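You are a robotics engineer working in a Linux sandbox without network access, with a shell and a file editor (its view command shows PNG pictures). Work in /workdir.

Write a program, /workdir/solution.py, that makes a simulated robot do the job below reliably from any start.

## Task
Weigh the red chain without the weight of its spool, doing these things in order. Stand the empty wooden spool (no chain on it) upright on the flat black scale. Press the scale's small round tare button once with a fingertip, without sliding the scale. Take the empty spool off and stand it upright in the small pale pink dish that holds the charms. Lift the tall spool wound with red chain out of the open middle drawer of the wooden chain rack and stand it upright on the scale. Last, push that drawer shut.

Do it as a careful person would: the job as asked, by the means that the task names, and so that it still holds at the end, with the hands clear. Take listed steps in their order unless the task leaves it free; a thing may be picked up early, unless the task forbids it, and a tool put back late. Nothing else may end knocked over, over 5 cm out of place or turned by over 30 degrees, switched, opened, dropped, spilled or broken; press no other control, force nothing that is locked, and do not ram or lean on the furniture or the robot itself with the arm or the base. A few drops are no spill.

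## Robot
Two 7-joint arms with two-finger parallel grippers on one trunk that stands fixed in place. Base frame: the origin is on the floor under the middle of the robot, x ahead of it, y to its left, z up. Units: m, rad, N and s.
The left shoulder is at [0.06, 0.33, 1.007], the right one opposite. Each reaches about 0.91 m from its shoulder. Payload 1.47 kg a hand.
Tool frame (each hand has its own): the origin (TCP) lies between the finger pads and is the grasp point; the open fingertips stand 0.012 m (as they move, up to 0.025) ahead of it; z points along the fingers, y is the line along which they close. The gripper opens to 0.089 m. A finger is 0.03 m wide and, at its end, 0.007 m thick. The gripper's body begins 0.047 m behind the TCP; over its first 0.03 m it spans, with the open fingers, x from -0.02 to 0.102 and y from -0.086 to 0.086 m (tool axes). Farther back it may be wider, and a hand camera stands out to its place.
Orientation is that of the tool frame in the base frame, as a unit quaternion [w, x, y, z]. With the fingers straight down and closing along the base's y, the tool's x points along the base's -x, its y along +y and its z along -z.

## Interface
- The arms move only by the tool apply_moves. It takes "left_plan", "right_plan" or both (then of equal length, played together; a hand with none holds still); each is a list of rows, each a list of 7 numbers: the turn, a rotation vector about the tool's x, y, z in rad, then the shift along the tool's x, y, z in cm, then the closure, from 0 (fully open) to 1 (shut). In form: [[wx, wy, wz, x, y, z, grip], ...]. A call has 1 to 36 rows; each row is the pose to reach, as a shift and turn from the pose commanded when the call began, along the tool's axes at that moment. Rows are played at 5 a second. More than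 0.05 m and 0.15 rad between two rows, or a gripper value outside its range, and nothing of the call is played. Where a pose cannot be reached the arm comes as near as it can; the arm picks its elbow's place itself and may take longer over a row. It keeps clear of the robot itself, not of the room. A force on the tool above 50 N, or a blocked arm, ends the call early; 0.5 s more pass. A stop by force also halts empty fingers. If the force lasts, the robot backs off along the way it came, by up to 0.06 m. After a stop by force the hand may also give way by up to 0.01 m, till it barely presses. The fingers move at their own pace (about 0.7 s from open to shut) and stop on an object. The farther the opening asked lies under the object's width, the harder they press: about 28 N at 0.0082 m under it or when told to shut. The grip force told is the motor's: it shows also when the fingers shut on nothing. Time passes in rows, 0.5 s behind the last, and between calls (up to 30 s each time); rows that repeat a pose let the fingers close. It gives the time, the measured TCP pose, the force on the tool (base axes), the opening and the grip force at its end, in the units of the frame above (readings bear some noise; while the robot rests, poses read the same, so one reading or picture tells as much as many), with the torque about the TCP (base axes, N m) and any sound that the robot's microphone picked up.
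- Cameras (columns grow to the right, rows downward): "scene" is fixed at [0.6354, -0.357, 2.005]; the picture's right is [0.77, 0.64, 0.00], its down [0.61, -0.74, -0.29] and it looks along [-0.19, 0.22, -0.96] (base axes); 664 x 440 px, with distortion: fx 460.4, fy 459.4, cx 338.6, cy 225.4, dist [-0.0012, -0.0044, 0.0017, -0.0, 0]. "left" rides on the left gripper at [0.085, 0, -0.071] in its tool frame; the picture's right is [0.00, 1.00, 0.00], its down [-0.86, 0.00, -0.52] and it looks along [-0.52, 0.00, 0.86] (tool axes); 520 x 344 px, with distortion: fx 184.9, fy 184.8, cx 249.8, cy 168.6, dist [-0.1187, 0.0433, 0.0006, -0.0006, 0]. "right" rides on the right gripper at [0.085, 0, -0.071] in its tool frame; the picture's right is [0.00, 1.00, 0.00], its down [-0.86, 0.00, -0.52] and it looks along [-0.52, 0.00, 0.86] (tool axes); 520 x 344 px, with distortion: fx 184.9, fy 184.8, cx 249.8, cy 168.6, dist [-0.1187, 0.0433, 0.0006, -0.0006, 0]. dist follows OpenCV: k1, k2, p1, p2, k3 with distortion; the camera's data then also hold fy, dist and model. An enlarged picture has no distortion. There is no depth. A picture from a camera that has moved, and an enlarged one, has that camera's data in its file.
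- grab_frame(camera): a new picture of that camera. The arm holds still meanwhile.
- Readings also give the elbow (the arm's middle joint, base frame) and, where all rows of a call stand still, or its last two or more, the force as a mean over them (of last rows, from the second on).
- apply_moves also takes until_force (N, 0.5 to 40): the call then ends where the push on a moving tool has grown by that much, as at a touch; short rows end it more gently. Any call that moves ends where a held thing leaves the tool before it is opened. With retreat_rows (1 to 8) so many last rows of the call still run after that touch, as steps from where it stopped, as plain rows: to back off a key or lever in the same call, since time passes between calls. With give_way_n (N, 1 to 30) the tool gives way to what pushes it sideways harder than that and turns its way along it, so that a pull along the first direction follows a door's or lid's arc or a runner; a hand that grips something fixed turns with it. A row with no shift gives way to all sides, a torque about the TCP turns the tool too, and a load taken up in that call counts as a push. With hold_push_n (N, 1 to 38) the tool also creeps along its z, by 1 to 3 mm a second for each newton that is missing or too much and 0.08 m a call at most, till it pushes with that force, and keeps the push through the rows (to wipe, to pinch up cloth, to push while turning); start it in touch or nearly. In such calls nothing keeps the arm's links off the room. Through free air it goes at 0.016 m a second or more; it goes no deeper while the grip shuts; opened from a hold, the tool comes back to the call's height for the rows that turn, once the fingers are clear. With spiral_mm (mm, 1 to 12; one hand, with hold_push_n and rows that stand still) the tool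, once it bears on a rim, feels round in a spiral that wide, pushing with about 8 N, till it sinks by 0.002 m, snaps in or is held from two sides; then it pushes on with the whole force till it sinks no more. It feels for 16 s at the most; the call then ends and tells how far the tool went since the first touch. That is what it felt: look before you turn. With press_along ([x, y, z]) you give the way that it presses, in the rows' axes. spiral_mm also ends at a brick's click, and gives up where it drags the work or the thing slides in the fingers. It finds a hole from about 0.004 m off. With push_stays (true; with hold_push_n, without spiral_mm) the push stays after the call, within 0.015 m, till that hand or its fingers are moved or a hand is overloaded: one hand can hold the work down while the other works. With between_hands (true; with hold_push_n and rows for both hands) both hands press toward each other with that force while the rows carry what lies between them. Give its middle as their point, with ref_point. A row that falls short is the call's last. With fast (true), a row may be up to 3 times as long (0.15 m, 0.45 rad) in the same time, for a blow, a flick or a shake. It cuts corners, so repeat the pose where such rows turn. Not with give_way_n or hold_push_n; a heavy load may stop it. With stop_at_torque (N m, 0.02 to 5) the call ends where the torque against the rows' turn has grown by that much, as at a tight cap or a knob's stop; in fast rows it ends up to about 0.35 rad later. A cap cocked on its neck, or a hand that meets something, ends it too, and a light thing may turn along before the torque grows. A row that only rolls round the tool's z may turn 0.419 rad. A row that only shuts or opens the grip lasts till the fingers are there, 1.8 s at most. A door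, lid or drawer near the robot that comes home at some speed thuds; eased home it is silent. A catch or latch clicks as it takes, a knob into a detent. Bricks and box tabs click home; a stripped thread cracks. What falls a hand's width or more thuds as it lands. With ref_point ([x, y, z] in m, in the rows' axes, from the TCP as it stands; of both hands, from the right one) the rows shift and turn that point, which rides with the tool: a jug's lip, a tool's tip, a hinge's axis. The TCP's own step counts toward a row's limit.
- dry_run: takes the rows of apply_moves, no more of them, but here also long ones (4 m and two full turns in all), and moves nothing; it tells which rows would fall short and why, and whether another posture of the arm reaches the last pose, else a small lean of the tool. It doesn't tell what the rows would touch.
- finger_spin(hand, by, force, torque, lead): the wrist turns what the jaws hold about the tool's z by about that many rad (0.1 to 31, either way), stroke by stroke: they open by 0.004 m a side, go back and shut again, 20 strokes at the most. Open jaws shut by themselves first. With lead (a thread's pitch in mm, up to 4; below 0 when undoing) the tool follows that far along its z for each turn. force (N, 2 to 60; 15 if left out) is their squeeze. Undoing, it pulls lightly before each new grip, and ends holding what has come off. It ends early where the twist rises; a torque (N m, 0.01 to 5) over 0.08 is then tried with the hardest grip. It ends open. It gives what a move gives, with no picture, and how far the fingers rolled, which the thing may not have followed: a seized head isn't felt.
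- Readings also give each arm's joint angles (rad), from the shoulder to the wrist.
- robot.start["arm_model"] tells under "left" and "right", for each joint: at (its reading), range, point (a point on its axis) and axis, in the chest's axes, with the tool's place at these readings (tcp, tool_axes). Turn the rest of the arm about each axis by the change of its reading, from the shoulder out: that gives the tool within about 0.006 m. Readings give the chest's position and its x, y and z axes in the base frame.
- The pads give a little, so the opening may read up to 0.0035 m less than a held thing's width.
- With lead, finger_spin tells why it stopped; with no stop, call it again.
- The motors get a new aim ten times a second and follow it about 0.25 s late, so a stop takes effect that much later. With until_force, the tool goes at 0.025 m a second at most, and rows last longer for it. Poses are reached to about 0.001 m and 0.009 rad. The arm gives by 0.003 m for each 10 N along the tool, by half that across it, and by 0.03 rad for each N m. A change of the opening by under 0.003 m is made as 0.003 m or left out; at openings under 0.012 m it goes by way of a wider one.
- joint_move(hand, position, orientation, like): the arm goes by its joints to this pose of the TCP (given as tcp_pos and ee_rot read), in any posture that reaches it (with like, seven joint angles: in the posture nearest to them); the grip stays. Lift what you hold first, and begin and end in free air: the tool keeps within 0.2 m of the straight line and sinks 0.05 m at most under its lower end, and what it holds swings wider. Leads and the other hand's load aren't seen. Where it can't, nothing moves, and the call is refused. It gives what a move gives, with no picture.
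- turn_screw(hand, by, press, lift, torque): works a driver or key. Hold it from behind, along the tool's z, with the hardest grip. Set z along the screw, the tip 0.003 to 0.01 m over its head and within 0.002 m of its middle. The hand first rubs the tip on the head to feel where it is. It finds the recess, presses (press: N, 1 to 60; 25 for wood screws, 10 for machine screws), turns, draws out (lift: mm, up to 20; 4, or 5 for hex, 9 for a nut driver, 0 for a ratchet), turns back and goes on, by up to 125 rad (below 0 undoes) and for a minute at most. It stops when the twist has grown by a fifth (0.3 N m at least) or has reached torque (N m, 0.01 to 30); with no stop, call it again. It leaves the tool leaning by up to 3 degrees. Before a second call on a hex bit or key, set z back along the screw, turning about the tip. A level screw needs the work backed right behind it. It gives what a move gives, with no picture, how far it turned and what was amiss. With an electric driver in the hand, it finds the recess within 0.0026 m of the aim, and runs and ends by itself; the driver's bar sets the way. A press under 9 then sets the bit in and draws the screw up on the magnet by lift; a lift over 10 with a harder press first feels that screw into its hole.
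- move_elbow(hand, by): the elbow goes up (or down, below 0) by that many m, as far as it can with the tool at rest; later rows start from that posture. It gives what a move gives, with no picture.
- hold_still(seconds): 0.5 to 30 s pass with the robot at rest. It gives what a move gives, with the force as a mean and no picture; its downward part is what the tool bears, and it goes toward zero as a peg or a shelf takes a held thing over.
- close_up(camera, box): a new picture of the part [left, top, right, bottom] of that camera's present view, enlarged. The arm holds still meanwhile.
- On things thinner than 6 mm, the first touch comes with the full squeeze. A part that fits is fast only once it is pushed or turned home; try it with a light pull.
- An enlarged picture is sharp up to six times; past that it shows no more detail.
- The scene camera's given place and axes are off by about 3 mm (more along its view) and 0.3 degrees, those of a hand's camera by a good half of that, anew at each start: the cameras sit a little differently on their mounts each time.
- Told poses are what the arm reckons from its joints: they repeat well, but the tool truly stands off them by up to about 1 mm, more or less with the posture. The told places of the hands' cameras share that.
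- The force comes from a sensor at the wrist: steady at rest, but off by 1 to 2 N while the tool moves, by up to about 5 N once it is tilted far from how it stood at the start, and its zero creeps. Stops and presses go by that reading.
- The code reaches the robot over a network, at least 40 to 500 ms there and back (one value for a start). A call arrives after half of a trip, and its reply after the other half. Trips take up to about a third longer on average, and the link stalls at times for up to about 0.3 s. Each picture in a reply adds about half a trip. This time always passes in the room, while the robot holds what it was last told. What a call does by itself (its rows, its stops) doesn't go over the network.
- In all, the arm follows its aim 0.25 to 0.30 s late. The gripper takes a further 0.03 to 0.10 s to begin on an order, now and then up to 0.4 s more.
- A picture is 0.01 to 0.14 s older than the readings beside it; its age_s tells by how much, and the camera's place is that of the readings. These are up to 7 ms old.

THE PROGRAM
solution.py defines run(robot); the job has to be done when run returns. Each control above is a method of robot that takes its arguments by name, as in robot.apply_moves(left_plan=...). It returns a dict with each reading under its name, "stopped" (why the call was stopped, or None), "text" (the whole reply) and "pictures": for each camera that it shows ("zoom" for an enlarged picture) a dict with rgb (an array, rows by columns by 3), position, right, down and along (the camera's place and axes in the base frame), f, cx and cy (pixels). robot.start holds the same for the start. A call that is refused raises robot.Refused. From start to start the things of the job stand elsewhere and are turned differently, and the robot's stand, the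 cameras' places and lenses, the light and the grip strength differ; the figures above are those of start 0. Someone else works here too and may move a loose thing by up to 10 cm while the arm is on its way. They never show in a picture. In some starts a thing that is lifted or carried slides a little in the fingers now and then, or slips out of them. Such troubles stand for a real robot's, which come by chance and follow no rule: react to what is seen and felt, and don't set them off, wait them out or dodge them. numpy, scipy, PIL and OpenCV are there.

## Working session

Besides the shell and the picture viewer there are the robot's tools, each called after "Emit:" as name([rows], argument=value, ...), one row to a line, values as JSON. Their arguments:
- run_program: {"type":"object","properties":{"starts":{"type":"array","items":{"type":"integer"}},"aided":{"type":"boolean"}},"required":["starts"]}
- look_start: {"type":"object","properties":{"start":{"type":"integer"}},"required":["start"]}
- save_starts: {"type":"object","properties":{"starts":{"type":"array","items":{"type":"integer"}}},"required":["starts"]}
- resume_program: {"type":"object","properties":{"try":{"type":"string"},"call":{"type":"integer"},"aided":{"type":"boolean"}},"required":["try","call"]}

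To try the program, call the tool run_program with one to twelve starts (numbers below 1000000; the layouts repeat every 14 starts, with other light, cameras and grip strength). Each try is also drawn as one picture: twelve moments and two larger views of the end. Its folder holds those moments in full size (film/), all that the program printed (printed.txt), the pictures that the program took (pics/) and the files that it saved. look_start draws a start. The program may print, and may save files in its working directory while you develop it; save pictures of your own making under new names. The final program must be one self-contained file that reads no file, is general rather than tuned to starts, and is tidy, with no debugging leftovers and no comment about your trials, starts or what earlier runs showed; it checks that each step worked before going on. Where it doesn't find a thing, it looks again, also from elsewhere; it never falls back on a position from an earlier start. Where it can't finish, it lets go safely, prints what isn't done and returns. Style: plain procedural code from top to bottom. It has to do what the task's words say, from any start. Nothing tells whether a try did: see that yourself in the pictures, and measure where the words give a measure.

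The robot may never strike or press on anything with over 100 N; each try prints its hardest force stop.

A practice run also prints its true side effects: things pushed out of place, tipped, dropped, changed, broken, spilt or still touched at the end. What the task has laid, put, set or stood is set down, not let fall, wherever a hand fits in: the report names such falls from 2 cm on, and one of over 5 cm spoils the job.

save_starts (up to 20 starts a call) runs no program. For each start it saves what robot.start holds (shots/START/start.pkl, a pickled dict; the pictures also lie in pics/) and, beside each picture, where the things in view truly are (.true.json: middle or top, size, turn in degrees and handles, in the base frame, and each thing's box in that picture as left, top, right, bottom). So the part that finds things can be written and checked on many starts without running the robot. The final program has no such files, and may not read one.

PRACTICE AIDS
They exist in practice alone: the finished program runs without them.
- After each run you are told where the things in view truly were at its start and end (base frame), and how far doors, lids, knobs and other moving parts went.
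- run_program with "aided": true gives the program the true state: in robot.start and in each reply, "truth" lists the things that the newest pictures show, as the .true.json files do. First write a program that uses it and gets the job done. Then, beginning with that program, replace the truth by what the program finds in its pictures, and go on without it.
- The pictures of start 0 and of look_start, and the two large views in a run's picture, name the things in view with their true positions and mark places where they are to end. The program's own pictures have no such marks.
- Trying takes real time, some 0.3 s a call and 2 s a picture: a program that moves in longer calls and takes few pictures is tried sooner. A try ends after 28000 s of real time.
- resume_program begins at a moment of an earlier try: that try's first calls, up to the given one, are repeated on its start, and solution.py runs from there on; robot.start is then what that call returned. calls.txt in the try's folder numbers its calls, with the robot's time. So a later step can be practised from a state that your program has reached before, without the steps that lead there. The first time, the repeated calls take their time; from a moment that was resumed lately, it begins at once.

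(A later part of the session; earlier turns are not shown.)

```bash
cd /workdir && ls && wc -l src/*.py && cat src/g_job.py
```

```text
clean.py
dev
old
pics
runs
shots
solution.py
src
start0
tmp
   89 src/a_head.py
  151 src/b_geom.py
  161 src/c_plan.py
   94 src/d_move.py
  177 src/e_see.py
  293 src/f_find.py
  393 src/g_job.py
 1358 total


# ---------------------------------------------------------------- choosing grips and rests

def tip_at(tilt):
    """The point of the tool that holds a lying spool with the fingers' lower corners just off the ground."""
    return np.array([-0.004 * tilt / (30 * DEG), 0.0, TIP_Z])


def grip_at(hand, name, pose, opening, cost, end=1):
    """A grip at a pose: where the spool sits in the tool, and the way in and out."""
    tool, place = tool_axes(pose), found[name]
    lift = max(CLUTTER_Z - ground(place), 0.025)
    return dict(hand=hand, name=name, opening=opening, cost=cost + 0.5 * apart(hover(pose), hand_pose(hand)),
                middle=(place[:3] - pose[:3]) @ tool, axis=end * axis_of(place) @ tool,
                hover=hover(pose), way_in=[shifted(pose, 0, 0.022), pose], way_out=[shifted(pose, 0, lift)])


def drawer_grips(hand, name):
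    """The grip on a spool that stands in the drawer. It leaves over the drawer's right side, toward the bench."""
    rack, place = found["rack"], found[name]
    way = off_peg(place[:3] - SPOOL_H / 2 * UP)
    q, reached = easy_posture(hand, way)
    leftward = level(rack[3] + np.pi / 2)
    high, swing, tilt, beyond = grid([3, 4], np.arange(0, -46, -15) * DEG, np.array([0, 8]) * DEG, [0.085, 0.05])
    outside = way[high] + np.outer(swing, (0, 0, 0, 1, 0)) + np.outer(tilt, (0, 0, 0, 0, 1))
    outside[:, :3] -= np.outer((place[:3] - rack[:3]) @ leftward + beyond, leftward)
    stages = [way[high] + share * (outside - way[high]) for share in (1, 0.75, 0.5, 0.25)]
    cost = strain(hand, stages, 2 * SPOOL_R, furniture()) / 4 + 0.3 * (high - 3) - swing + tilt - 8 * (beyond - 0.085)
    best = np.argmin(cost)
    if lying(place) or not reached.all() or not np.isfinite(cost[best]):
        return []
    grip = grip_at(hand, name, way[0], NARROW, cost[best] + 2 * max(0.0, 1 - q[:, 3].min()))
    return [dict(grip, hover=way[-1], way_in=way[-2::-1], way_out=[*way[1:high[best] + 1], outside[best]])]


def grips(hand, name):
    """The ways in which a hand can take a spool where it is, each at its easiest heading."""
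    place = found[name]
    if over(place, "rack", TRAY_BOX):
        return drawer_grips(hand, name)
    middle, axis = place[:3], axis_of(place)
    top, any_way = middle + SPOOL_H / 2 * UP, bearing(hand, place) + np.arange(-90, 91, 15) * DEG
    if lying(place):
        ways = []
        for end in (1, -1):
            along, flange = np.array([place[3] + (end < 0) * np.pi]), middle + 0.02 * end * axis
            for point, opening, heading, tilts, fee in ((flange, NARROW, along, (-30, -25, -20, 0, 20, 40), 0.0),
                                                        (middle, 0.033, along, (-20, 0, 20, 35, 50), 0.5),
                                                        (middle, 0.056, along + np.pi / 2, (0, 20, 35, 50), 0.7)):
                ways += [(point, tip_at(tilt), opening, heading, tilt, fee, end if name in unsure else 1)
                         for tilt in np.array(tilts) * DEG]
    elif axis[2] > 0:
        ways = [(top, FLANGE_AT, STRADDLE, any_way, tilt, 0.5 * abs(tilt - 30 * DEG), 1)
                for tilt in np.arange(10, 51, 10) * DEG]
    else:
        ways = [(top, tip_at(-30 * DEG), STRADDLE, any_way, tilt, 3 * abs(tilt - 60 * DEG), 1)
                for tilt in np.array([40, 50, 60]) * DEG]
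    choices, solids = [], surroundings(name)
    for point, tool_point, opening, heading, tilt, fee, end in ways:
        poses = pose_for(point, tool_point, heading, tilt)
        cost = strain(hand, [poses, hover(poses)], opening, solids) + fee
        if np.isfinite(cost.min()):
            best = np.argmin(cost + 0.5 * apart(hover(poses), hand_pose(hand)))
            choices.append(grip_at(hand, name, poses[best], opening, cost[best], end))
    return choices


def goal_spots(goal):
    """Where a spool may stand on the scale or in the dish, and a fee for being off the middle."""
    if goal == "dish":
        return np.array([[*found["dish"][:2], DISH_FLOOR_Z + CHARM_H]]), np.zeros(1)
    radius, angle = grid([0.015, 0.03], np.arange(8) * 45 * DEG)
    radius, angle = np.append(0, radius), np.append(0, angle)
    return on(found["scale"], PAN_AT, SCALE_Z) + radius[:, None] * level(angle), 20 * radius


def bench_spots(name):
    """Bare spots of the bench near a spool and in easy reach, and a fee for each."""
    spots = spots_around(on(found["rack"], WORK_MIDDLE), 0.34, 0.025, BENCH_Z)
    free, margin = distance(spots + 0.01 * UP, standing_about(name)), inland(spots)
    stretch = np.min([gap(spots, arms[hand]["point"][0]) for hand in HANDS], axis=0)
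    fees = (4 * clutter(spots) + 3 * gap(spots, found[name]) + 15 * np.maximum(stretch - 0.6, 0)
            + 3 * np.exp(-np.abs(free) / 0.025) + 3 * np.exp(-np.abs(margin) / 0.04))
    fees[(free < 0.028) | (margin < 0.03) | (ground(spots) > BENCH_Z)] = np.inf
    best = np.argsort(fees)[:90]
    return spots[best], fees[best]


def rests(grip, spots, fees, upright):
    """Poses that stand or lay a gripped spool on the spots, their heights of rest and their costs."""
    hand, tilts = grip["hand"], np.arange(-35, 71, 5) * DEG
    lean = carried(grip, pose_for(np.zeros(3), np.zeros(3), 0.0, tilts))[:, 4]
    off = lean if upright else np.abs(lean - np.pi / 2)
    fitting = [k for k in np.argsort(off + 0.1 * np.abs(tilts - 30 * DEG))[:4] if off[k] < (13 if upright else 21) * DEG]
    swings = np.arange(-60, 61, 20) if upright else np.arange(-120, 121, 30)
    spot, swing, k = grid(np.arange(len(spots)), swings * DEG, np.array(fitting, int))
    middles = spots[spot] + np.outer(half_height(lean[k]), UP)
    poses = pose_for(middles, grip["middle"], bearing(hand, middles) + swing, tilts[k])
    cost = strain(hand, [poses, shifted(poses, 0, 0.047)], grip["opening"], surroundings(grip["name"]))
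    return poses, spots[spot, 2], cost + fees[spot] + 3 * off[k]


def onward(name, places, goal):
    """How awkward it is for the better hand to take spools from these places and stand them on the goal."""
    flat, solids, costs = lying(places[0]), surroundings(name), []
    tilt, put_tilt = (-30 * DEG, 60 * DEG) if flat else (30 * DEG, 35 * DEG)
    spots, _ = goal_spots(goal)
    spot, swing = grid(np.arange(len(spots)), np.arange(-60, 61, 20) * DEG)
    for hand in HANDS:
        take = pose_for(places[:, :3] + 0.02 * axis_of(places), tip_at(tilt) if flat else FLANGE_AT,
                        places[:, 3] if flat else bearing(hand, places), tilt)
        put = pose_for(spots[spot] + SPOOL_H * UP, tip_at(tilt) if flat else FLANGE_AT,
                       bearing(hand, spots[spot]) + swing, put_tilt)
        putting = min(strain(hand, [put], STRADDLE, solids).min(), 8 if flat else np.inf)
        costs.append(strain(hand, [take, hover(take)], STRADDLE, solids) + putting)
    return np.min(costs, axis=0)


def easiest_rest(grip, poses, heights, cost, on_goal):
    if not np.isfinite(cost).any():
        return None
    best = np.argmin(cost + 0.5 * apart(poses, hand_pose(grip["hand"])) * laden(grip["hand"]))
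    lift = max(CLUTTER_Z - heights[best], 0.025)
    return dict(hand=grip["hand"], opening=0.0, cost=cost[best], on_goal=on_goal, pose=poses[best], lift=lift,
                hover=shifted(poses[best], 0.045 * on_goal, lift))


def goal_rest(grip, goal):
    """The easiest way to stand a gripped spool on the goal, or None."""
    return easiest_rest(grip, *rests(grip, *goal_spots(goal), True), True)


def bench_rest(grip, goal):
    """A halt on the bench from which a new grip gets the spool to the goal, or None."""
    spots, fees = bench_spots(grip["name"])
    for upright in (True, False):
        poses, heights, cost = rests(grip, spots, fees, upright)
        usable = np.isfinite(cost)
        if usable.any():
            places = carried(grip, poses[usable])
            places[:, 4] = 0 if upright else np.pi / 2
            places[:, 2] = BENCH_Z + half_height(places[:, 4])
            cost[usable] += onward(grip["name"], places, goal)
            if np.isfinite(cost).any():
                return easiest_rest(grip, poses, heights, cost, False)
    return None


def plan_grip(name, goal):
    """The easiest grip that brings a spool straight to the goal, else to a halt on the bench."""
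    choices = sorted((grip for hand in HANDS for grip in grips(hand, name)), key=lambda grip: grip["cost"])
    direct = [(grip["cost"] + rest["cost"], k) for k, grip in enumerate(choices) if (rest := goal_rest(grip, goal))]
    if direct:
        return choices[min(direct)[1]]
    for grip in choices:
        if bench_rest(grip, goal):
            return grip
    raise Stuck(f"no hand can bring {TITLES[name]} to {TITLES[goal]}")


def plan_rest(goal):
    rest = goal_rest(held, goal) or bench_rest(held, goal)
    if rest is None:
        raise Stuck(f"{TITLES[goal]} is out of reach")
    return rest


def plan_press():
    """The easiest pose that puts a fingertip on the tare button."""
    button, choices = on(found["scale"], BUTTON_AT, BUTTON_Z), []
    swing, tilt = grid(np.arange(-60, 61, 20) * DEG, np.arange(20, 51, 5) * DEG)
    for hand in HANDS:
        poses = pose_for(button, FINGERTIP, bearing(hand, button) + swing, tilt)
        cost = (strain(hand, [shifted(poses, 0, 0.004)], 0.0, surroundings())
                + strain(hand, [hover(poses)], FULL_WIDTH, surroundings())
                + 0.5 * np.abs(tilt - 25 * DEG) + 0.5 * apart(hover(poses), hand_pose(hand)))
        pose = poses[np.argmin(cost)]
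        choices.append(dict(hand=hand, opening=FULL_WIDTH, cost=cost.min(), pose=pose, hover=hover(pose)))
    press = min(choices, key=lambda choice: choice["cost"])
    if not np.isfinite(press["cost"]):
        raise Stuck("the tare button is out of reach")
    return press


def plan_push():
    """The hand that pushes the drawer, and its poses before the drawer, short of the end and past the end."""
    rack, choices = found["rack"], []
    inward, tip = level(rack[3]), FINGERTIP * (-1, 1, 1)
    now_at, shut_at = on(found["drawer"], DRAWER_POST, POST_Z), on(rack, DRAWER_POST, POST_Z) + DRAWER_TRAVEL * inward
    swing, tilt = grid(np.arange(-30, 31, 10) * DEG, np.arange(45, 86, 5) * DEG)
    stages = [pose_for(point, tip, rack[3] + swing, tilt)
              for point in (now_at - 0.05 * inward, shut_at - 0.02 * inward, shut_at + 0.015 * inward)]
    for hand in HANDS:
        cost = (strain(hand, stages[:1], 0.0, surroundings())
                + strain(hand, stages[1:2], 0.0, boxes(rack, [RACK_BOX, BENCH_BOX] + BESIDE_RACK) + spool_solids())
                + strain(hand, stages[2:], 0.0, boxes(rack, BESIDE_RACK))
                + np.abs(swing) + 0.3 * np.abs(tilt - 60 * DEG))
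        choices.append((cost.min(), hand, [poses[np.argmin(cost)] for poses in stages]))
    cost, hand, poses = min(choices, key=lambda choice: choice[0])
    if not np.isfinite(cost):
        raise Stuck("the drawer is out of reach")
    return hand, poses


# ---------------------------------------------------------------- the job

def go_to(robot, hand, pose, opening):
    """Clear the other hand away and bring this one to a pose."""
    park(robot, other_hand(hand))
    set_width(robot, hand, opening)
    if not travel(robot, hand, pose):
        raise Stuck(f"the {hand} hand finds no free way")


def close_in(robot, name, plan, *details):
    """Bring a hand over its work on a thing, look at the thing, and plan anew until the plan holds."""
    choice = plan(*details)
    for _ in range(6):
        hand = choice["hand"]
        go_to(robot, hand, choice["hover"], choice["opening"])
        if not choice.get("on_goal", True):
            return choice
        camera = find(robot, name, hand)
        before, choice = choice, plan(*details)
        if choice["hand"] == hand and (camera == hand or held) and apart(before["hover"], choice["hover"]) < 0.025:
            if apart(hand_pose(hand), choice["hover"]) > 0.03:
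                go_to(robot, hand, choice["hover"], choice["opening"])
            set_width(robot, hand, choice["opening"])
            return choice
    raise Stuck(f"{TITLES[name]} can't be seen well enough")


def pick(robot, name, goal):
    """Take hold of a spool and lift it clear. Tells whether that worked."""
    grip = close_in(robot, name, plan_grip, name, goal)
    hand = grip["hand"]
    if over(found[name], "rack", TRAY_BOX):
        refit_rack(robot, hand)
    way = [grip["hover"], *grip["way_in"]]
    if not move(robot, hand, way[:-1], until_force=8):
        move(robot, hand, way[-1:], 0.003, until_force=5)
    if apart(hand_pose(hand), way[-1]) < 0.007:
        set_width(robot, hand, 0.0)
    if not 0.012 < now[hand + "_width"] < grip["opening"] - 0.005:
        set_width(robot, hand, grip["opening"])
        nearest = np.argmin(apart(np.array(way), hand_pose(hand)))
        move(robot, hand, way[max(nearest - 1, 0)::-1])
        return False
    held.update(grip)
    try:
        move(robot, hand, grip["way_out"][:1], 0.007)
        if len(grip["way_out"]) > 1:
            move(robot, hand, grip["way_out"][1:], 0.016)
    except Slipped:
        nearest = np.argmin(apart(np.array(grip["way_out"]), hand_pose(hand)))
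        move(robot, hand, grip["way_out"][min(nearest + 1, len(grip["way_out"]) - 1):])
        raise
    return True


def lower(robot, pose):
    """Let the held spool down to about a pose until it touches, and leave it there."""
    hand, name = held["hand"], held["name"]
    move(robot, hand, [shifted(pose, 0, 0.012)], 0.004, until_force=6)
    for _ in range(2):
        move(robot, hand, [shifted(pose, 0, -0.01)], 0.001, until_force=3)
        if hand_pose(hand)[2] < pose[2] + 0.004:
            break
    place = carried(held, hand_pose(hand))
    place[4] = np.round(place[4] / (np.pi / 2)) * np.pi / 2
    place[2] = ground(place) + half_height(place[4])
    found[name], opening = place, held["opening"]
    held.clear()
    set_width(robot, hand, opening)
    move(robot, hand, [shifted(hand_pose(hand), 0, 0.025), hover(pose)], 0.01)


def stands_on(name, goal):
    """Whether a spool was last seen upright on the scale's pan or on the dish's floor."""
    middle, reach = (found["dish"], 0.03) if goal == "dish" else (on(found["scale"], PAN_AT), 0.06)
    return found[name][4] < 0.3 and gap(found[name], middle) < reach


def bring(robot, name, goal):
    """Stand a spool upright on the scale or in the dish, however it lies and wherever it gets to."""
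    if name not in found:
        find(robot, name)
    for _ in range(10):
        try:
            if not pick(robot, name, goal):
                continue
            hand = held["hand"]
            rest = close_in(robot, goal, plan_rest, goal)
            move(robot, hand, [shifted(rest["pose"], 0, rest["lift"])])
            lower(robot, rest["pose"])
        except Slipped:
            note(robot.hold_still(seconds=2))
            find(robot, name)
            continue
        if rest["on_goal"]:
            find(robot, goal, hand)
        find(robot, name, hand)
        if rest["on_goal"] and name not in tumbled and stands_on(name, goal):
            return
    raise Stuck(f"{TITLES[name]} won't stand where it should")


def tare(robot):
    """Press the tare button once; again only if it neither clicked nor set the display to zero."""
    for _ in range(4):
        press = close_in(robot, "scale", plan_press)
        hand, pose = press["hand"], press["pose"]
        if shows_zero(robot, hand):
            find(robot, "empty", hand)
            if not stands_on("empty", "scale"):
                bring(robot, "empty", "scale")
                continue
        go_to(robot, hand, press["hover"], 0.0)
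        move(robot, hand, [shifted(pose, 0, 0.025), shifted(pose, 0, 0.007)], 0.008)
        rows = steps(hand_pose(hand), [shifted(hand_pose(hand), 0, -0.015)], 0.001)
        play(robot, hand, rows + [shifted(rows[-1], 0, up) for up in (0.008, 0.02)], until_force=6, retreat_rows=2)
        clicked = "click" in now["text"]
        move(robot, hand, [press["hover"]], 0.01)
        set_width(robot, hand, FULL_WIDTH)
        if clicked or shows_zero(robot, hand):
            return
    raise Stuck("the tare button doesn't answer")


def shut_drawer(robot):
    """Push the drawer in by its right post, and ease it home."""
    for _ in range(3):
        hand, (before, short, past) = plan_push()
        go_to(robot, hand, before, 0.0)
        stopped = move(robot, hand, [short], 0.008, until_force=15) or move(robot, hand, [past], 0.002, until_force=10)
        home = stopped and apart(hand_pose(hand), past) < 0.027
        move(robot, hand, [before])
        park(robot, hand)
        place = drawer_out(robot)
        if home and place is None:
            found["drawer"] = np.array([*on(found["rack"], (DRAWER_TRAVEL, 0), BENCH_Z), *found["rack"][3:]])
            return
        if place is not None:
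            found["drawer"] = place
    raise Stuck("the drawer won't shut")


def check_spools(robot):
    """See that both spools still stand where they belong, and put right what doesn't."""
    for name, goal in (("empty", "dish"), ("red", "scale")):
        find(robot, goal)
        find(robot, name)
        if not stands_on(name, goal):
            bring(robot, name, goal)


def let_go(robot):
    """Set a spool that is still held down on what lies under it."""
    place = carried(held, hand_pose(held["hand"]))
    try:
        lower(robot, shifted(hand_pose(held["hand"]), 0, ground(place) + half_height(place[4]) - place[2]))
    except Slipped:
        print("The spool slipped out on the way down.")


def run(robot):
    note(robot.start)
    load_arms(robot.start)
    closure.update(left=0.0, right=0.0)
    to_do = ["stand the empty spool on the scale", "press the tare button", "stand the empty spool in the dish",
             "stand the red spool on the scale", "shut the drawer", "check the spools"]
    try:
        survey(robot)
        bring(robot, "empty", "scale")
        to_do.pop(0)
        tare(robot)
        to_do.pop(0)
        bring(robot, "empty", "dish")
        to_do.pop(0)
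        bring(robot, "red", "scale")
        to_do.pop(0)
        shut_drawer(robot)
        to_do.pop(0)
        check_spools(robot)
        print("Done.")
    except (Stuck, robot.Refused) as trouble:
        print(f"Stopped: {trouble}. Not done: {', '.join(to_do)}.")
        if held:
            let_go(robot)
    if "rack" in found:
        for hand in HANDS:
            park(robot, hand)
```

```bash
cd /workdir && cat src/a_head.py src/b_geom.py src/f_find.py
```

```text
"""Tare the scale with the empty spool, then put the spool of red chain on it.

Lengths are in metres and angles in radians, in the robot's base frame.
A hand's pose is [x, y, z, heading, tilt]: the jaws close along a level line,
and the fingers lean from straight down toward the heading by the tilt, with
the hand's camera on top. A thing's place is [x, y, z, heading, lean]: its
upward axis leans toward the heading by the lean.
"""
import cv2
import numpy as np
from scipy.spatial.transform import Rotation

HANDS = ("left", "right")
SPOOLS = ("empty", "red")
TITLES = dict(rack="the rack", scale="the scale", dish="the dish", empty="the empty spool", red="the red spool")
DEG = np.pi / 180
UP = np.array([0.0, 0.0, 1.0])

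# Sizes of the things. Boxes are x0, x1, y0, y1, z0, z1, slant, with heights from the bench.
BENCH_Z = 0.94
CLUTTER_Z = BENCH_Z + 0.047         # the small things on the bench stay under this
SPOOL_R, SPOOL_H, BARREL_R, BORE_R = 0.0135, 0.043, 0.0067, 0.0035
DISH_R, DISH_Z = 0.048, BENCH_Z + 0.022
DISH_FLOOR_R, DISH_FLOOR_Z = 0.038, BENCH_Z + 0.004
DISH_WALL = (0.037, 0.041, -0.0125, 0.0125, 0.0, 0.022, 0.36)
CHARM_H = 0.0015
SCALE_Z = BENCH_Z + 0.018
SCALE_HALF, SCALE_CORNER = (0.085, 0.11), 0.021
SCALE_BOX = (-0.085, 0.085, -0.11, 0.11, -1.0, 0.018, 0.0)
PAN_AT, DISPLAY_AT, BUTTON_AT = (0.0, 0.018), (0.0, -0.086), (0.056, -0.086)
DISPLAY_HALF = (0.030, 0.012)
BUTTON_R, BUTTON_Z = 0.009, SCALE_Z + 0.003

# The furniture, in the rack's frame. That lies at the front foot of the rack's
# right side: x runs the way that the drawers shut, y along them.
TRAY_Z = BENCH_Z + 0.14
TRAY_BOX = (-0.045, 0.068, 0.031, 0.386, -1.0, 0.14, 0.0)
DRAWER_TRAVEL = 0.125
DRAWER_POST = (-0.076, 0.027)       # bare wood beside the hanging chains
POST_Z = BENCH_Z + 0.2
DRAWER_BOXES = [(-0.099, -0.051, 0.015, 0.402, 0.11, 0.247, 0.22), (-0.06, 0.077, 0.006, 0.411, 0.125, 0.203, 0.0)]
RACK_BOX = (-0.009, 0.26, -0.005, 0.422, 0.0, 0.38, 0.265)
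BESIDE_RACK = [(-0.07, 0.4, 0.43, 0.8, 0.0, 0.6, 0.0), (-0.2, 0.4, 0.6, 0.9, 0.0, 1.0, 0.0),
               (-0.4, -0.2, 0.68, 1.2, 0.0, 1.0, 0.0)]
BENCH_BOX = (-0.227, 2.0, -2.0, 0.5, -1.0, 0.0, 0.0)
OFF_BENCH = [(-2.0, -0.227, -2.0, 2.0, -2.0, 2.0, 0.0), (-2.0, -0.075, -0.308, 2.0, -2.0, 2.0, 0.0),
             (0.262, 2.0, -0.308, 2.0, -2.0, 2.0, 0.0)]
OPEN_BENCH = (-2.0, 2.0, -2.0, -0.01, -1.0, 0.0, 0.0)
WORK_MIDDLE, WORK_REACH = (0.05, -0.35), 0.45
BENCH_LOOKOUTS = [(0.08, -0.2), (-0.05, -0.45), (0.2, -0.45), (-0.05, -0.68)]
TRAY_LOOKOUTS = [(0.0, 0.17), (0.0, 0.09), (0.0, 0.28)]

# The gripper, in tool axes. Balls are x, y, z, radius; a finger's y counts from its pad.
FULL_WIDTH = 0.0887
STRADDLE = 0.048                    # the opening for a spool that stands free
NARROW = 0.039                      # fits between the pegs of the drawer
FLANGE_AT = np.array([0.0, 0.0, -0.001])         # where a free spool's top is held
DRAWER_FLANGE_AT = np.array([-0.005, 0.0, 0.007])
DRAWER_TILT = 20 * DEG              # clears the drawer's front and the drawer above
TIP_Z = 0.018                       # where a lying spool is held
FINGERTIP = np.array([-0.015, 0.0, 0.023])       # the lower edge of the shut fingers
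FINGER_BALLS = np.array([(x, 0.0035, 0.0205, 0.0035) for x in (-0.012, 0.0, 0.012)]
                        + [(x, 0.004, 0.009, 0.0065) for x in (-0.009, 0.009)]
                        + [(0.0, 0.007, -0.008, 0.015), (0.0, 0.012, -0.032, 0.019), (0.0, 0.037, -0.055, 0.021)])
HAND_BALLS = np.array([(0.003, y, z, 0.04) for y in (-0.025, 0.025) for z in (-0.078, -0.105, -0.135)]
                      + [(0.0, 0.0, z, 0.054) for z in (-0.17, -0.21, -0.25)]
                      + [(-0.04, 0.0, -0.105, 0.032), (0.06, 0.0, -0.11, 0.02), (0.092, 0.0, -0.083, 0.027)])
LINK_R = 0.068

# The way of a spool's foot off its peg, and on to where the hand looks from: back, up and the tool's tilt.
OFF_PEG = [(0.0, 0.0, DRAWER_TILT), (0.0, 0.022, DRAWER_TILT), (0.0, 0.04, 24 * DEG), (-0.004, 0.078, 32 * DEG),
           (-0.004, 0.12, 41 * DEG), (0.1, 0.125, 42 * DEG)]

arms = {}       # each arm's joints, from robot.start
now = {}        # the newest readings
closure = {}    # what each gripper was last told
found = {}      # the places where the things were last seen
kept = {}       # pictures for later use: the bench, and the grain on each spool's top
tumbled = set()  # the spools that have fallen, until their top end is seen again
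unsure = set()  # those of them of which no end has been seen yet
held = {}       # the grip of the hand that holds a spool


class Stuck(Exception):
    """A step of the job can't be done."""


class Slipped(Exception):
    """A spool has left the fingers."""


# ---------------------------------------------------------------- geometry

def wrap(angle):
    return (angle + np.pi) % (2 * np.pi) - np.pi


def level(heading):
    """The level unit vector of a heading."""
    return np.stack([np.cos(heading), np.sin(heading), np.zeros_like(heading)], -1)


def grid(*values):
    """Every combination of the values, as flat arrays."""
    return [column.ravel() for column in np.meshgrid(*values, indexing="ij")]


def on(place, local, z=0.0):
    """The base-frame points at height z for points given in a thing's own frame."""
    return np.array([place[0], place[1], z]) + np.array(local) @ level(place[3] + np.array([0, np.pi / 2]))


def gap(a, b):
    """The level distance between points."""
    return np.linalg.norm(np.asarray(a)[..., :2] - np.asarray(b)[..., :2], axis=-1)


def spots_around(centre, reach, step, z):
    x, y = grid(*[np.arange(-reach, reach + step / 2, step)] * 2)
    return np.column_stack([centre[0] + x, centre[1] + y, np.full(len(x), z)])[np.hypot(x, y) <= reach]


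def axis_of(place):
    """The upward axes of things."""
    return UP * np.cos(place[..., 4:5]) + level(place[..., 3]) * np.sin(place[..., 4:5])


def place_of(middle, axis):
    """The places of spools, given their middles and upward axes."""
    angles = np.stack([np.arctan2(axis[..., 1], axis[..., 0]), np.arccos(np.clip(axis[..., 2], -1, 1))], -1)
    return np.concatenate([middle, angles], -1)


def lying(place):
    return np.abs(np.cos(place[..., 4])) < 0.7


def half_height(lean):
    """How high a spool's middle is over its lowest point."""
    return SPOOL_H / 2 * np.abs(np.cos(lean)) + SPOOL_R * np.abs(np.sin(lean))


def tool_axes(pose):
    """The rotation matrices of poses."""
    ahead, tilt = level(pose[..., 3]), pose[..., 4:5]
    x = ahead * np.cos(tilt) + UP * np.sin(tilt)
    z = ahead * np.sin(tilt) - UP * np.cos(tilt)
    return np.stack([x, np.cross(z, x), z], -1)


def pose_for(point, tool_point, heading, tilt):
    """The poses that bring a point of the tool to a point of the room."""
    heading, tilt = np.broadcast_arrays(heading, tilt)
    pose = np.stack([0.0 * tilt, 0.0 * tilt, 0.0 * tilt, heading, tilt], -1)
    pose[..., :3] = point - tool_axes(pose) @ tool_point
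    return pose


def shifted(pose, back=0.0, up=0.0):
    """The pose drawn back against its heading and raised."""
    pose = np.array(pose)
    pose[..., :3] += up * UP - back * level(pose[..., 3])
    return pose


def hover(pose):
    """The pose from which a hand looks at its work and goes in."""
    return shifted(pose, 0.03, 0.06)


def apart(a, b):
    """How far poses differ, with a radian counted as 0.15 m."""
    return np.linalg.norm(a[..., :3] - b[..., :3], axis=-1) + 0.15 * np.abs(wrap(a[..., 3:] - b[..., 3:])).sum(-1)


def carried(grip, pose):
    """The places of a gripped spool at poses of the hand."""
    tool = tool_axes(pose)
    return place_of(pose[..., :3] + tool @ grip["middle"], tool @ grip["axis"])


# ---------------------------------------------------------------- the room

def boxes(place, sizes):
    """Solids for boxes that are given in a thing's frame."""
    return [(place[0], place[1], place[3], *size) for size in sizes]


def distance(points, solids):
    """How far points lie from the nearest of the solids; below 0 inside one."""
    at_x, at_y, turn, x0, x1, y0, y1, z0, z1, slant = np.transpose(solids)
    dx, dy, z = points[..., 0:1] - at_x, points[..., 1:2] - at_y, points[..., 2:3] - BENCH_Z
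    x, y = dx * np.cos(turn) + dy * np.sin(turn) - slant * (z - z0), dy * np.cos(turn) - dx * np.sin(turn)
    out = np.stack([np.maximum(x0 - x, x - x1), np.maximum(y0 - y, y - y1), np.maximum(z0 - z, z - z1)])
    return (np.linalg.norm(np.maximum(out, 0), axis=0) + np.minimum(out.max(0), 0)).min(-1)


def over(points, name, box):
    """Whether points lie over a box of a thing."""
    return distance(points[..., :3] * (1, 1, 0) + (BENCH_Z - 0.5) * UP, boxes(found[name], [box])) < 0


def inland(points):
    """How far inside the bench's edges points lie."""
    return distance(points, boxes(found["rack"], OFF_BENCH))


def ground(points):
    """The height of what a spool would rest on at the points."""
    return np.select([over(points, "rack", TRAY_BOX), over(points, "scale", SCALE_BOX),
                      gap(points, found["dish"]) < DISH_FLOOR_R], [TRAY_Z, SCALE_Z, DISH_FLOOR_Z + CHARM_H], BENCH_Z)


def furniture():
    """The solids of the rack, its drawer and what stands beside it."""
    return boxes(found["rack"], [RACK_BOX] + BESIDE_RACK) + boxes(found["drawer"], DRAWER_BOXES)


def spool_solids(but=None):
    solids = []
    for name in SPOOLS:
        if name in found and name != but:
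            place = found[name]
            length, height = half_height(place[4] + np.pi / 2), place[2] + half_height(place[4]) - BENCH_Z
            solids += boxes(place, [(-length, length, -SPOOL_R, SPOOL_R, 0.0, height, 0.0)])
    return solids


def standing_about(but=None):
    """The solids of all that is known to stand on the bench."""
    solids = furniture() + spool_solids(but)
    if "scale" in found:
        solids += boxes(found["scale"], [SCALE_BOX])
    if "dish" in found:
        solids += [(*found["dish"][:2], turn, *DISH_WALL) for turn in np.arange(12) * 30 * DEG]
    return solids


def surroundings(but=None):
    return standing_about(but) + boxes(found["rack"], [BENCH_BOX])


# ---------------------------------------------------------------- looking

def snap(robot, camera):
    return prepared(note(robot.grab_frame(camera=camera))["pictures"][camera], camera, 0.8)


def enlarge(robot, frame, point, reach):
    """A new picture of the part of a frame that lies within the reach of a point."""
    size = np.array(frame["rgb"].shape[1::-1])
    half = size * np.clip(reach / pixel_size(frame, point) / size[1], 1 / 16, 1 / 2)
    middle = np.clip(project(frame, point[:3]), half, size - half)
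    box = [int(edge) for edge in (*(middle - half), *(middle + half))]
    return prepared(note(robot.close_up(camera=frame["camera"], box=box))["pictures"]["zoom"], frame["camera"], 1.5)


def clutter(points):
    """How crowded with edges the bench is under the points: 0 where it is bare, 1 at most."""
    scene = kept["bench"]
    if "crowd" not in scene:
        edges = np.linalg.norm(scene["edges"][0][..., :2], axis=2)
        scene["crowd"] = np.maximum(1 - 4 * cv2.GaussianBlur(np.maximum(edges - 0.3, 0), (0, 0), 6), 0)
    return 1 - sample(scene["crowd"], project(scene, points * (1, 1, 0) + BENCH_Z * UP))


def ring(place, radii, along, count=24):
    """Points on circles round a thing's axis, that far along it."""
    axis, side = axis_of(place), level(place[3] + np.pi / 2)
    angles = np.arange(count)[:, None] * 2 * np.pi / count
    spokes = side * np.cos(angles) + np.cross(axis, side) * np.sin(angles)
    return place[:3] + along * axis + np.multiply.outer(radii, spokes)


def typical(picture, points):
    """The median colour of those points that show."""
    shown = sample(picture["edges"][0], project(picture, points))[..., 2] > 0.9
    return np.median(colours(picture, points)[shown], axis=0) + 1 if shown.any() else np.ones(3)


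def sight_rack(picture):
    spots = spots_around((0.5, 0.15), 0.55, 0.016, BENCH_Z)
    place, score = search(picture, "rack", spots, headings(3, -60, 91), 0.016, 4, (1, 1, 0, 1, 0))[0]
    return place if score > 0.55 else None


def sight_scale(picture, centre, reach):
    """The place of the dark oblong with its bright display, or None."""
    spots = spots_around(centre, reach, 0.01, SCALE_Z)
    for place, score in search(picture, "scale", spots, headings(6), 0.01, 5, (1, 1, 0.4, 1, 0)):
        top = typical(picture, ring(place, [0.03, 0.06], 0))
        around = typical(picture, ring(place, [0.15], 0))
        if score > 0.55 and top.sum() < 0.8 * around.sum():
            return np.array([place[0], place[1], SCALE_Z, place[3], 0.0])
    return None


def sight_dish(picture, centre, reach):
    """The place of the round thing whose wall is pinker than the bench, or None."""
    spots = spots_around(centre, reach, 0.004, BENCH_Z)
    for place, score in search(picture, "dish", spots, [(0, 0)], 0.004, 4, (1, 1, 0.7, 0, 0)):
        wall, around = typical(picture, ring(place, [0.043], 0.014)), typical(picture, ring(place, [0.062], 0))
        if score > 0.42 and wall[0] / wall[1] > 1.03 * around[0] / around[1]:
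            return np.array([place[0], place[1], BENCH_Z, 0.0, 0.0])
    return None


def wooden(colour):
    """Whether colours are warm enough for wood, or too bright to tell."""
    return (colour[..., 2] < 0.97 * colour[..., 0]) & (colour[..., 0] > 40) | (colour[..., 0] > 245)


def reddish(colour):
    return colour[..., 0] > 1.7 * colour[..., 1] + 10


def facing(picture, place):
    """A spool's place with its axis toward the camera, and the cosine between that axis and the view."""
    view = picture["position"] - place[:3]
    cosine = axis_of(place) @ view / np.linalg.norm(view)
    return place_of(place[:3], axis_of(place) * np.sign(cosine)), abs(cosine)


def spool_fits(picture, name, centre, reach, step, count):
    """Places where a standing or a lying spool fits the picture, each with its score and its rank in its kind."""
    fits = []
    for shape, turns, free, stride in (("face", [(0, 0)], (1, 1, 0.5, 0, 0), step),
                                       ("profile", headings(15, 0, 180, 90), (1, 1, 0.5, 1, 0.5), 1.5 * step)):
        spots = spots_around(centre, reach, stride, 0.0)
        spots[:, 2] = ground(spots) + half_height(turns[0][1])
        possible = over(spots, "rack", OPEN_BENCH) | (over(spots, "rack", TRAY_BOX) & (name == "red"))
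        colour = colours(picture, spots + (0.008, 0, SPOOL_H / 2) if shape == "face" else spots)
        possible &= reddish(colour) if (name, shape) == ("red", "profile") else wooden(colour)
        best = search(picture, shape, spots[possible & (inland(spots) > -0.01)], turns, stride, count, free)
        for rank, (place, score) in enumerate(best):
            place, end_on = facing(picture, place)
            if lying(place) and end_on > 0.45 and score > 0.4:
                place, score = refine(picture, "end_on", place, (0.005, 0.005, 0.002, 0.15, 0.05))
            fits.append((place, score, rank))
    return fits


def is_spool(picture, name, place):
    """Whether the colours at a place are those of that spool: wood, an open bore, and red chain or none."""
    angle, along = grid(np.linspace(-0.7, 0.7, 7), np.linspace(-0.013, 0.013, 14))
    barrel = colours(picture, spread_out(picture, "profile", place, 0.008 * level(angle) + np.outer(along, UP)))
    barrel_shows = facing(picture, place)[1] < 0.95
    if (barrel_shows or name not in found) and (reddish(barrel).mean() > 0.04) != (name == "red"):
        return False
    if lying(place):
        return wooden(typical(picture, np.concatenate([ring(place, [0.008], end * 0.017) for end in (-1, 1)])))
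    wood = typical(picture, ring(place, [0.006, 0.008, 0.0105], SPOOL_H / 2))
    bore = colours(picture, ring(place, [0.0015, 0.0026], SPOOL_H / 2)).sum(-1)
    return wooden(wood) and np.percentile(bore, 25) < 0.5 * wood.sum()


def grain(robot, frame, place):
    """The wood grain on the end of a spool that its axis points to, by radius and angle."""
    picture = enlarge(robot, frame, place[:3] + SPOOL_H / 2 * axis_of(place), 0.016)
    place, _ = refine(picture, "face", place, (0.0015, 0.0015, 0.002, 0, 0))
    points = ring(place, np.arange(0.0045, 0.0125, 0.0002), SPOOL_H / 2, 240)
    shade = np.tile(np.log(colours(picture, points)[..., 1:].sum(-1) + 5), 3)
    detail = cv2.GaussianBlur(shade, (0, 0), 1.2) - cv2.GaussianBlur(shade, (0, 0), 8)
    detail = detail[2:-2, 240:480]
    limit = 2 * np.median(np.abs(detail))
    detail = np.clip(detail, -limit, limit)
    detail -= detail.mean(1, keepdims=True)
    return detail / (np.linalg.norm(detail) + 1e-9)


def likeness(a, b):
    """How alike two grains are at their best turn: 1 at most."""
    return np.fft.irfft(np.fft.rfft(a) * np.conj(np.fft.rfft(b))).sum(0).max()


def right_way_round(robot, frame, name, place):
    """A spool's place with the axis toward its top end. After a fall, the grain tells the ends apart."""
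    agreement = axis_of(place) @ axis_of(found.get(name, place))
    if abs(agreement) < 0.7:
        tumbled.add(name)
        unsure.add(name)
    toward, end_on = facing(frame, place)
    if frame["camera"] in HANDS and end_on > 0.6:
        if name not in kept:
            kept[name] = grain(robot, frame, toward)
        if name in tumbled:
            unsure.discard(name)
            if likeness(kept[name], grain(robot, frame, toward)) < 0.45:
                return place_of(place[:3], -axis_of(toward))
            tumbled.discard(name)
            return toward
    return place if name in unsure else place_of(place[:3], axis_of(place) * np.sign(agreement))


def sight_spool(robot, frame, name, centre, reach):
    """The place of a spool, checked in an enlarged picture, or None."""
    guesses = spool_fits(frame, name, centre, reach, max(0.002, pixel_size(frame, centre)), 5)
    if frame["camera"] == "scene" and name in unsure:
        guesses += spool_fits(enlarge(robot, frame, found[name], 0.14), name, found[name], 0.22, 0.002, 4)
    other = [found[spool] for spool in SPOOLS if spool != name and spool in found]
    tried, best, best_fit = [], None, 0.5
    for guess, score, _ in sorted(guesses, key=lambda fit: 0.2 * fit[2] - fit[1]):
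        if best_fit > 0.68 or len(tried) > 5:
            break
        if score > 0.35 and all(gap(guess, place) > 0.015 for place in other + tried):
            tried.append(guess)
            picture = enlarge(robot, frame, guess, 0.04)
            for place, fit, _ in spool_fits(picture, name, guess, 0.025, 0.0015, 2):
                fit -= 0.08 * lying(place)
                alone = all(gap(place, taken) > 0.02 for taken in other)
                if fit > best_fit and alone and is_spool(picture, name, place):
                    best, best_fit = place, fit
    if best is None:
        return None
    if not lying(best):
        best[2] = ground(best) + SPOOL_H / 2
    return right_way_round(robot, frame, name, best)


def see(robot, camera, name, centre, reach):
    """Look for a thing within the reach of a point and note its place. Tells whether it was seen."""
    frame = snap(robot, camera)
    if name in SPOOLS:
        place = sight_spool(robot, frame, name, centre, reach)
    else:
        place = (sight_scale if name == "scale" else sight_dish)(frame, centre, reach)
    if place is not None:
        found[name] = place
    return place is not None


def off_peg(foot):
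    """The poses that bring a spool which stands in the drawer off its peg and out."""
    heading = found["rack"][3]
    foot_at = DRAWER_FLANGE_AT - SPOOL_H * UP @ tool_axes(np.array([0, 0, 0, 0, DRAWER_TILT]))
    return np.array([pose_for(foot + up * UP - back * level(heading), foot_at, heading, tilt)
                     for back, up, tilt in OFF_PEG])


def look_out(robot, point):
    """Bring a hand to where its camera overlooks a point. Tells which hand, or None."""
    choices = []
    for hand in [held["hand"]] if held else HANDS:
        if point[2] >= TRAY_Z:
            poses = off_peg(point)[-1:]
        else:
            heading = bearing(hand, point) + np.array([-40, 0, 40]) * DEG
            poses = shifted(pose_for(point, np.zeros(3), heading, 30 * DEG), 0.09, 0.15)
        cost = strain(hand, [poses], FULL_WIDTH, surroundings())
        choices += [(cost.min(), hand, poses[np.argmin(cost)])] if np.isfinite(cost.min()) else []
    for _, hand, pose in sorted(choices, key=lambda choice: choice[0]):
        park(robot, other_hand(hand))
        if not held:
            set_width(robot, hand, FULL_WIDTH)
        if travel(robot, hand, pose):
            return hand
    return None


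def find(robot, name, hand=None):
    """Find a thing: with a hand's camera if one is given, else from above, else from lookouts.

    Tells which camera saw it.
    """
    if hand and see(robot, hand, name, found[name], 0.16):
        return hand
    rack = found["rack"]
    if name in found or name != "red":
        centre = found.get(name, on(rack, WORK_MIDDLE, BENCH_Z))
        if see(robot, "scene", name, centre, WORK_REACH):
            return "scene"
        for free in HANDS:
            if not laden(free):
                park(robot, free)
        if see(robot, "scene", name, centre, WORK_REACH):
            return "scene"
    points = list(on(rack, TRAY_LOOKOUTS, TRAY_Z)) if name == "red" else []
    points += list(on(rack, BENCH_LOOKOUTS, BENCH_Z))
    if name in found:
        last = np.array([*found[name][:2], ground(found[name]) if name in SPOOLS else BENCH_Z])
        points = sorted([last] + points, key=lambda point: gap(point, last))
    for point in points:
        hand = look_out(robot, point)
        if hand and see(robot, hand, name, point, 0.25):
            return hand
    raise Stuck(f"{TITLES[name]} is nowhere to be seen")


def survey(robot):
    """Find the rack and the things on the bench."""
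    for camera in ("scene", "scene", "scene", *HANDS):
        picture = snap(robot, camera)
        kept.setdefault("bench", picture)
        place = sight_rack(picture)
        if place is not None:
            break
    else:
        raise Stuck("the rack is nowhere to be seen")
    found.update(rack=place, drawer=place)
    for name in ("scale", "dish", "empty"):
        find(robot, name)


def refit_rack(robot, hand):
    """Correct the rack's place by the open drawer, which lies before a hand's camera."""
    rack = found["rack"]
    turns = headings(1, rack[3] / DEG - 3, rack[3] / DEG + 3.5)
    spots = spots_around(rack, 0.03, 0.004, BENCH_Z)
    place, score = search(snap(robot, hand), "drawer", spots, turns, 0.004, 3, (1, 1, 0, 1, 0))[0]
    if score > 0.6:
        found.update(rack=place, drawer=place)


def shows_zero(robot, hand):
    """Whether the scale's display holds a nought, which is the only sign with a tall hole."""
    frame = snap(robot, hand)
    picture = enlarge(robot, frame, on(found["scale"], (0.015, DISPLAY_AT[1]), SCALE_Z), 0.055)
    panel, _ = refine(picture, "panel", found["scale"], (0.005, 0.005, 0.004, 0.03, 0))
    size = 0.0002
    local = np.stack(np.meshgrid(*[np.arange(0.002 - half, half - 0.002, size) for half in DISPLAY_HALF]), -1)
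    shade = colours(picture, on(panel, local + DISPLAY_AT, panel[2]))[..., 1]
    light = np.uint8(shade > (np.percentile(shade, 3) + np.median(shade)) / 2)
    heights = cv2.connectedComponentsWithStats(light, connectivity=4)[2][1:, cv2.CC_STAT_HEIGHT] * size
    return bool(np.any((heights > 0.0085) & (heights < 0.014)))


def drawer_out(robot):
    """The drawer's place if it is still seen to stand out of the rack, else None."""
    picture, rack = snap(robot, "scene"), found["rack"]
    x, y = grid(np.arange(-0.015, DRAWER_TRAVEL - 0.03, 0.005), np.arange(-0.015, 0.016, 0.005))
    spots = on(rack, np.column_stack([x, y]), BENCH_Z)
    place, score = search(picture, "drawer", spots, [(rack[3], 0)], 0.005, 2, (1, 1, 0, 0.5, 0))[0]
    return place if score > 0.6 else None
```

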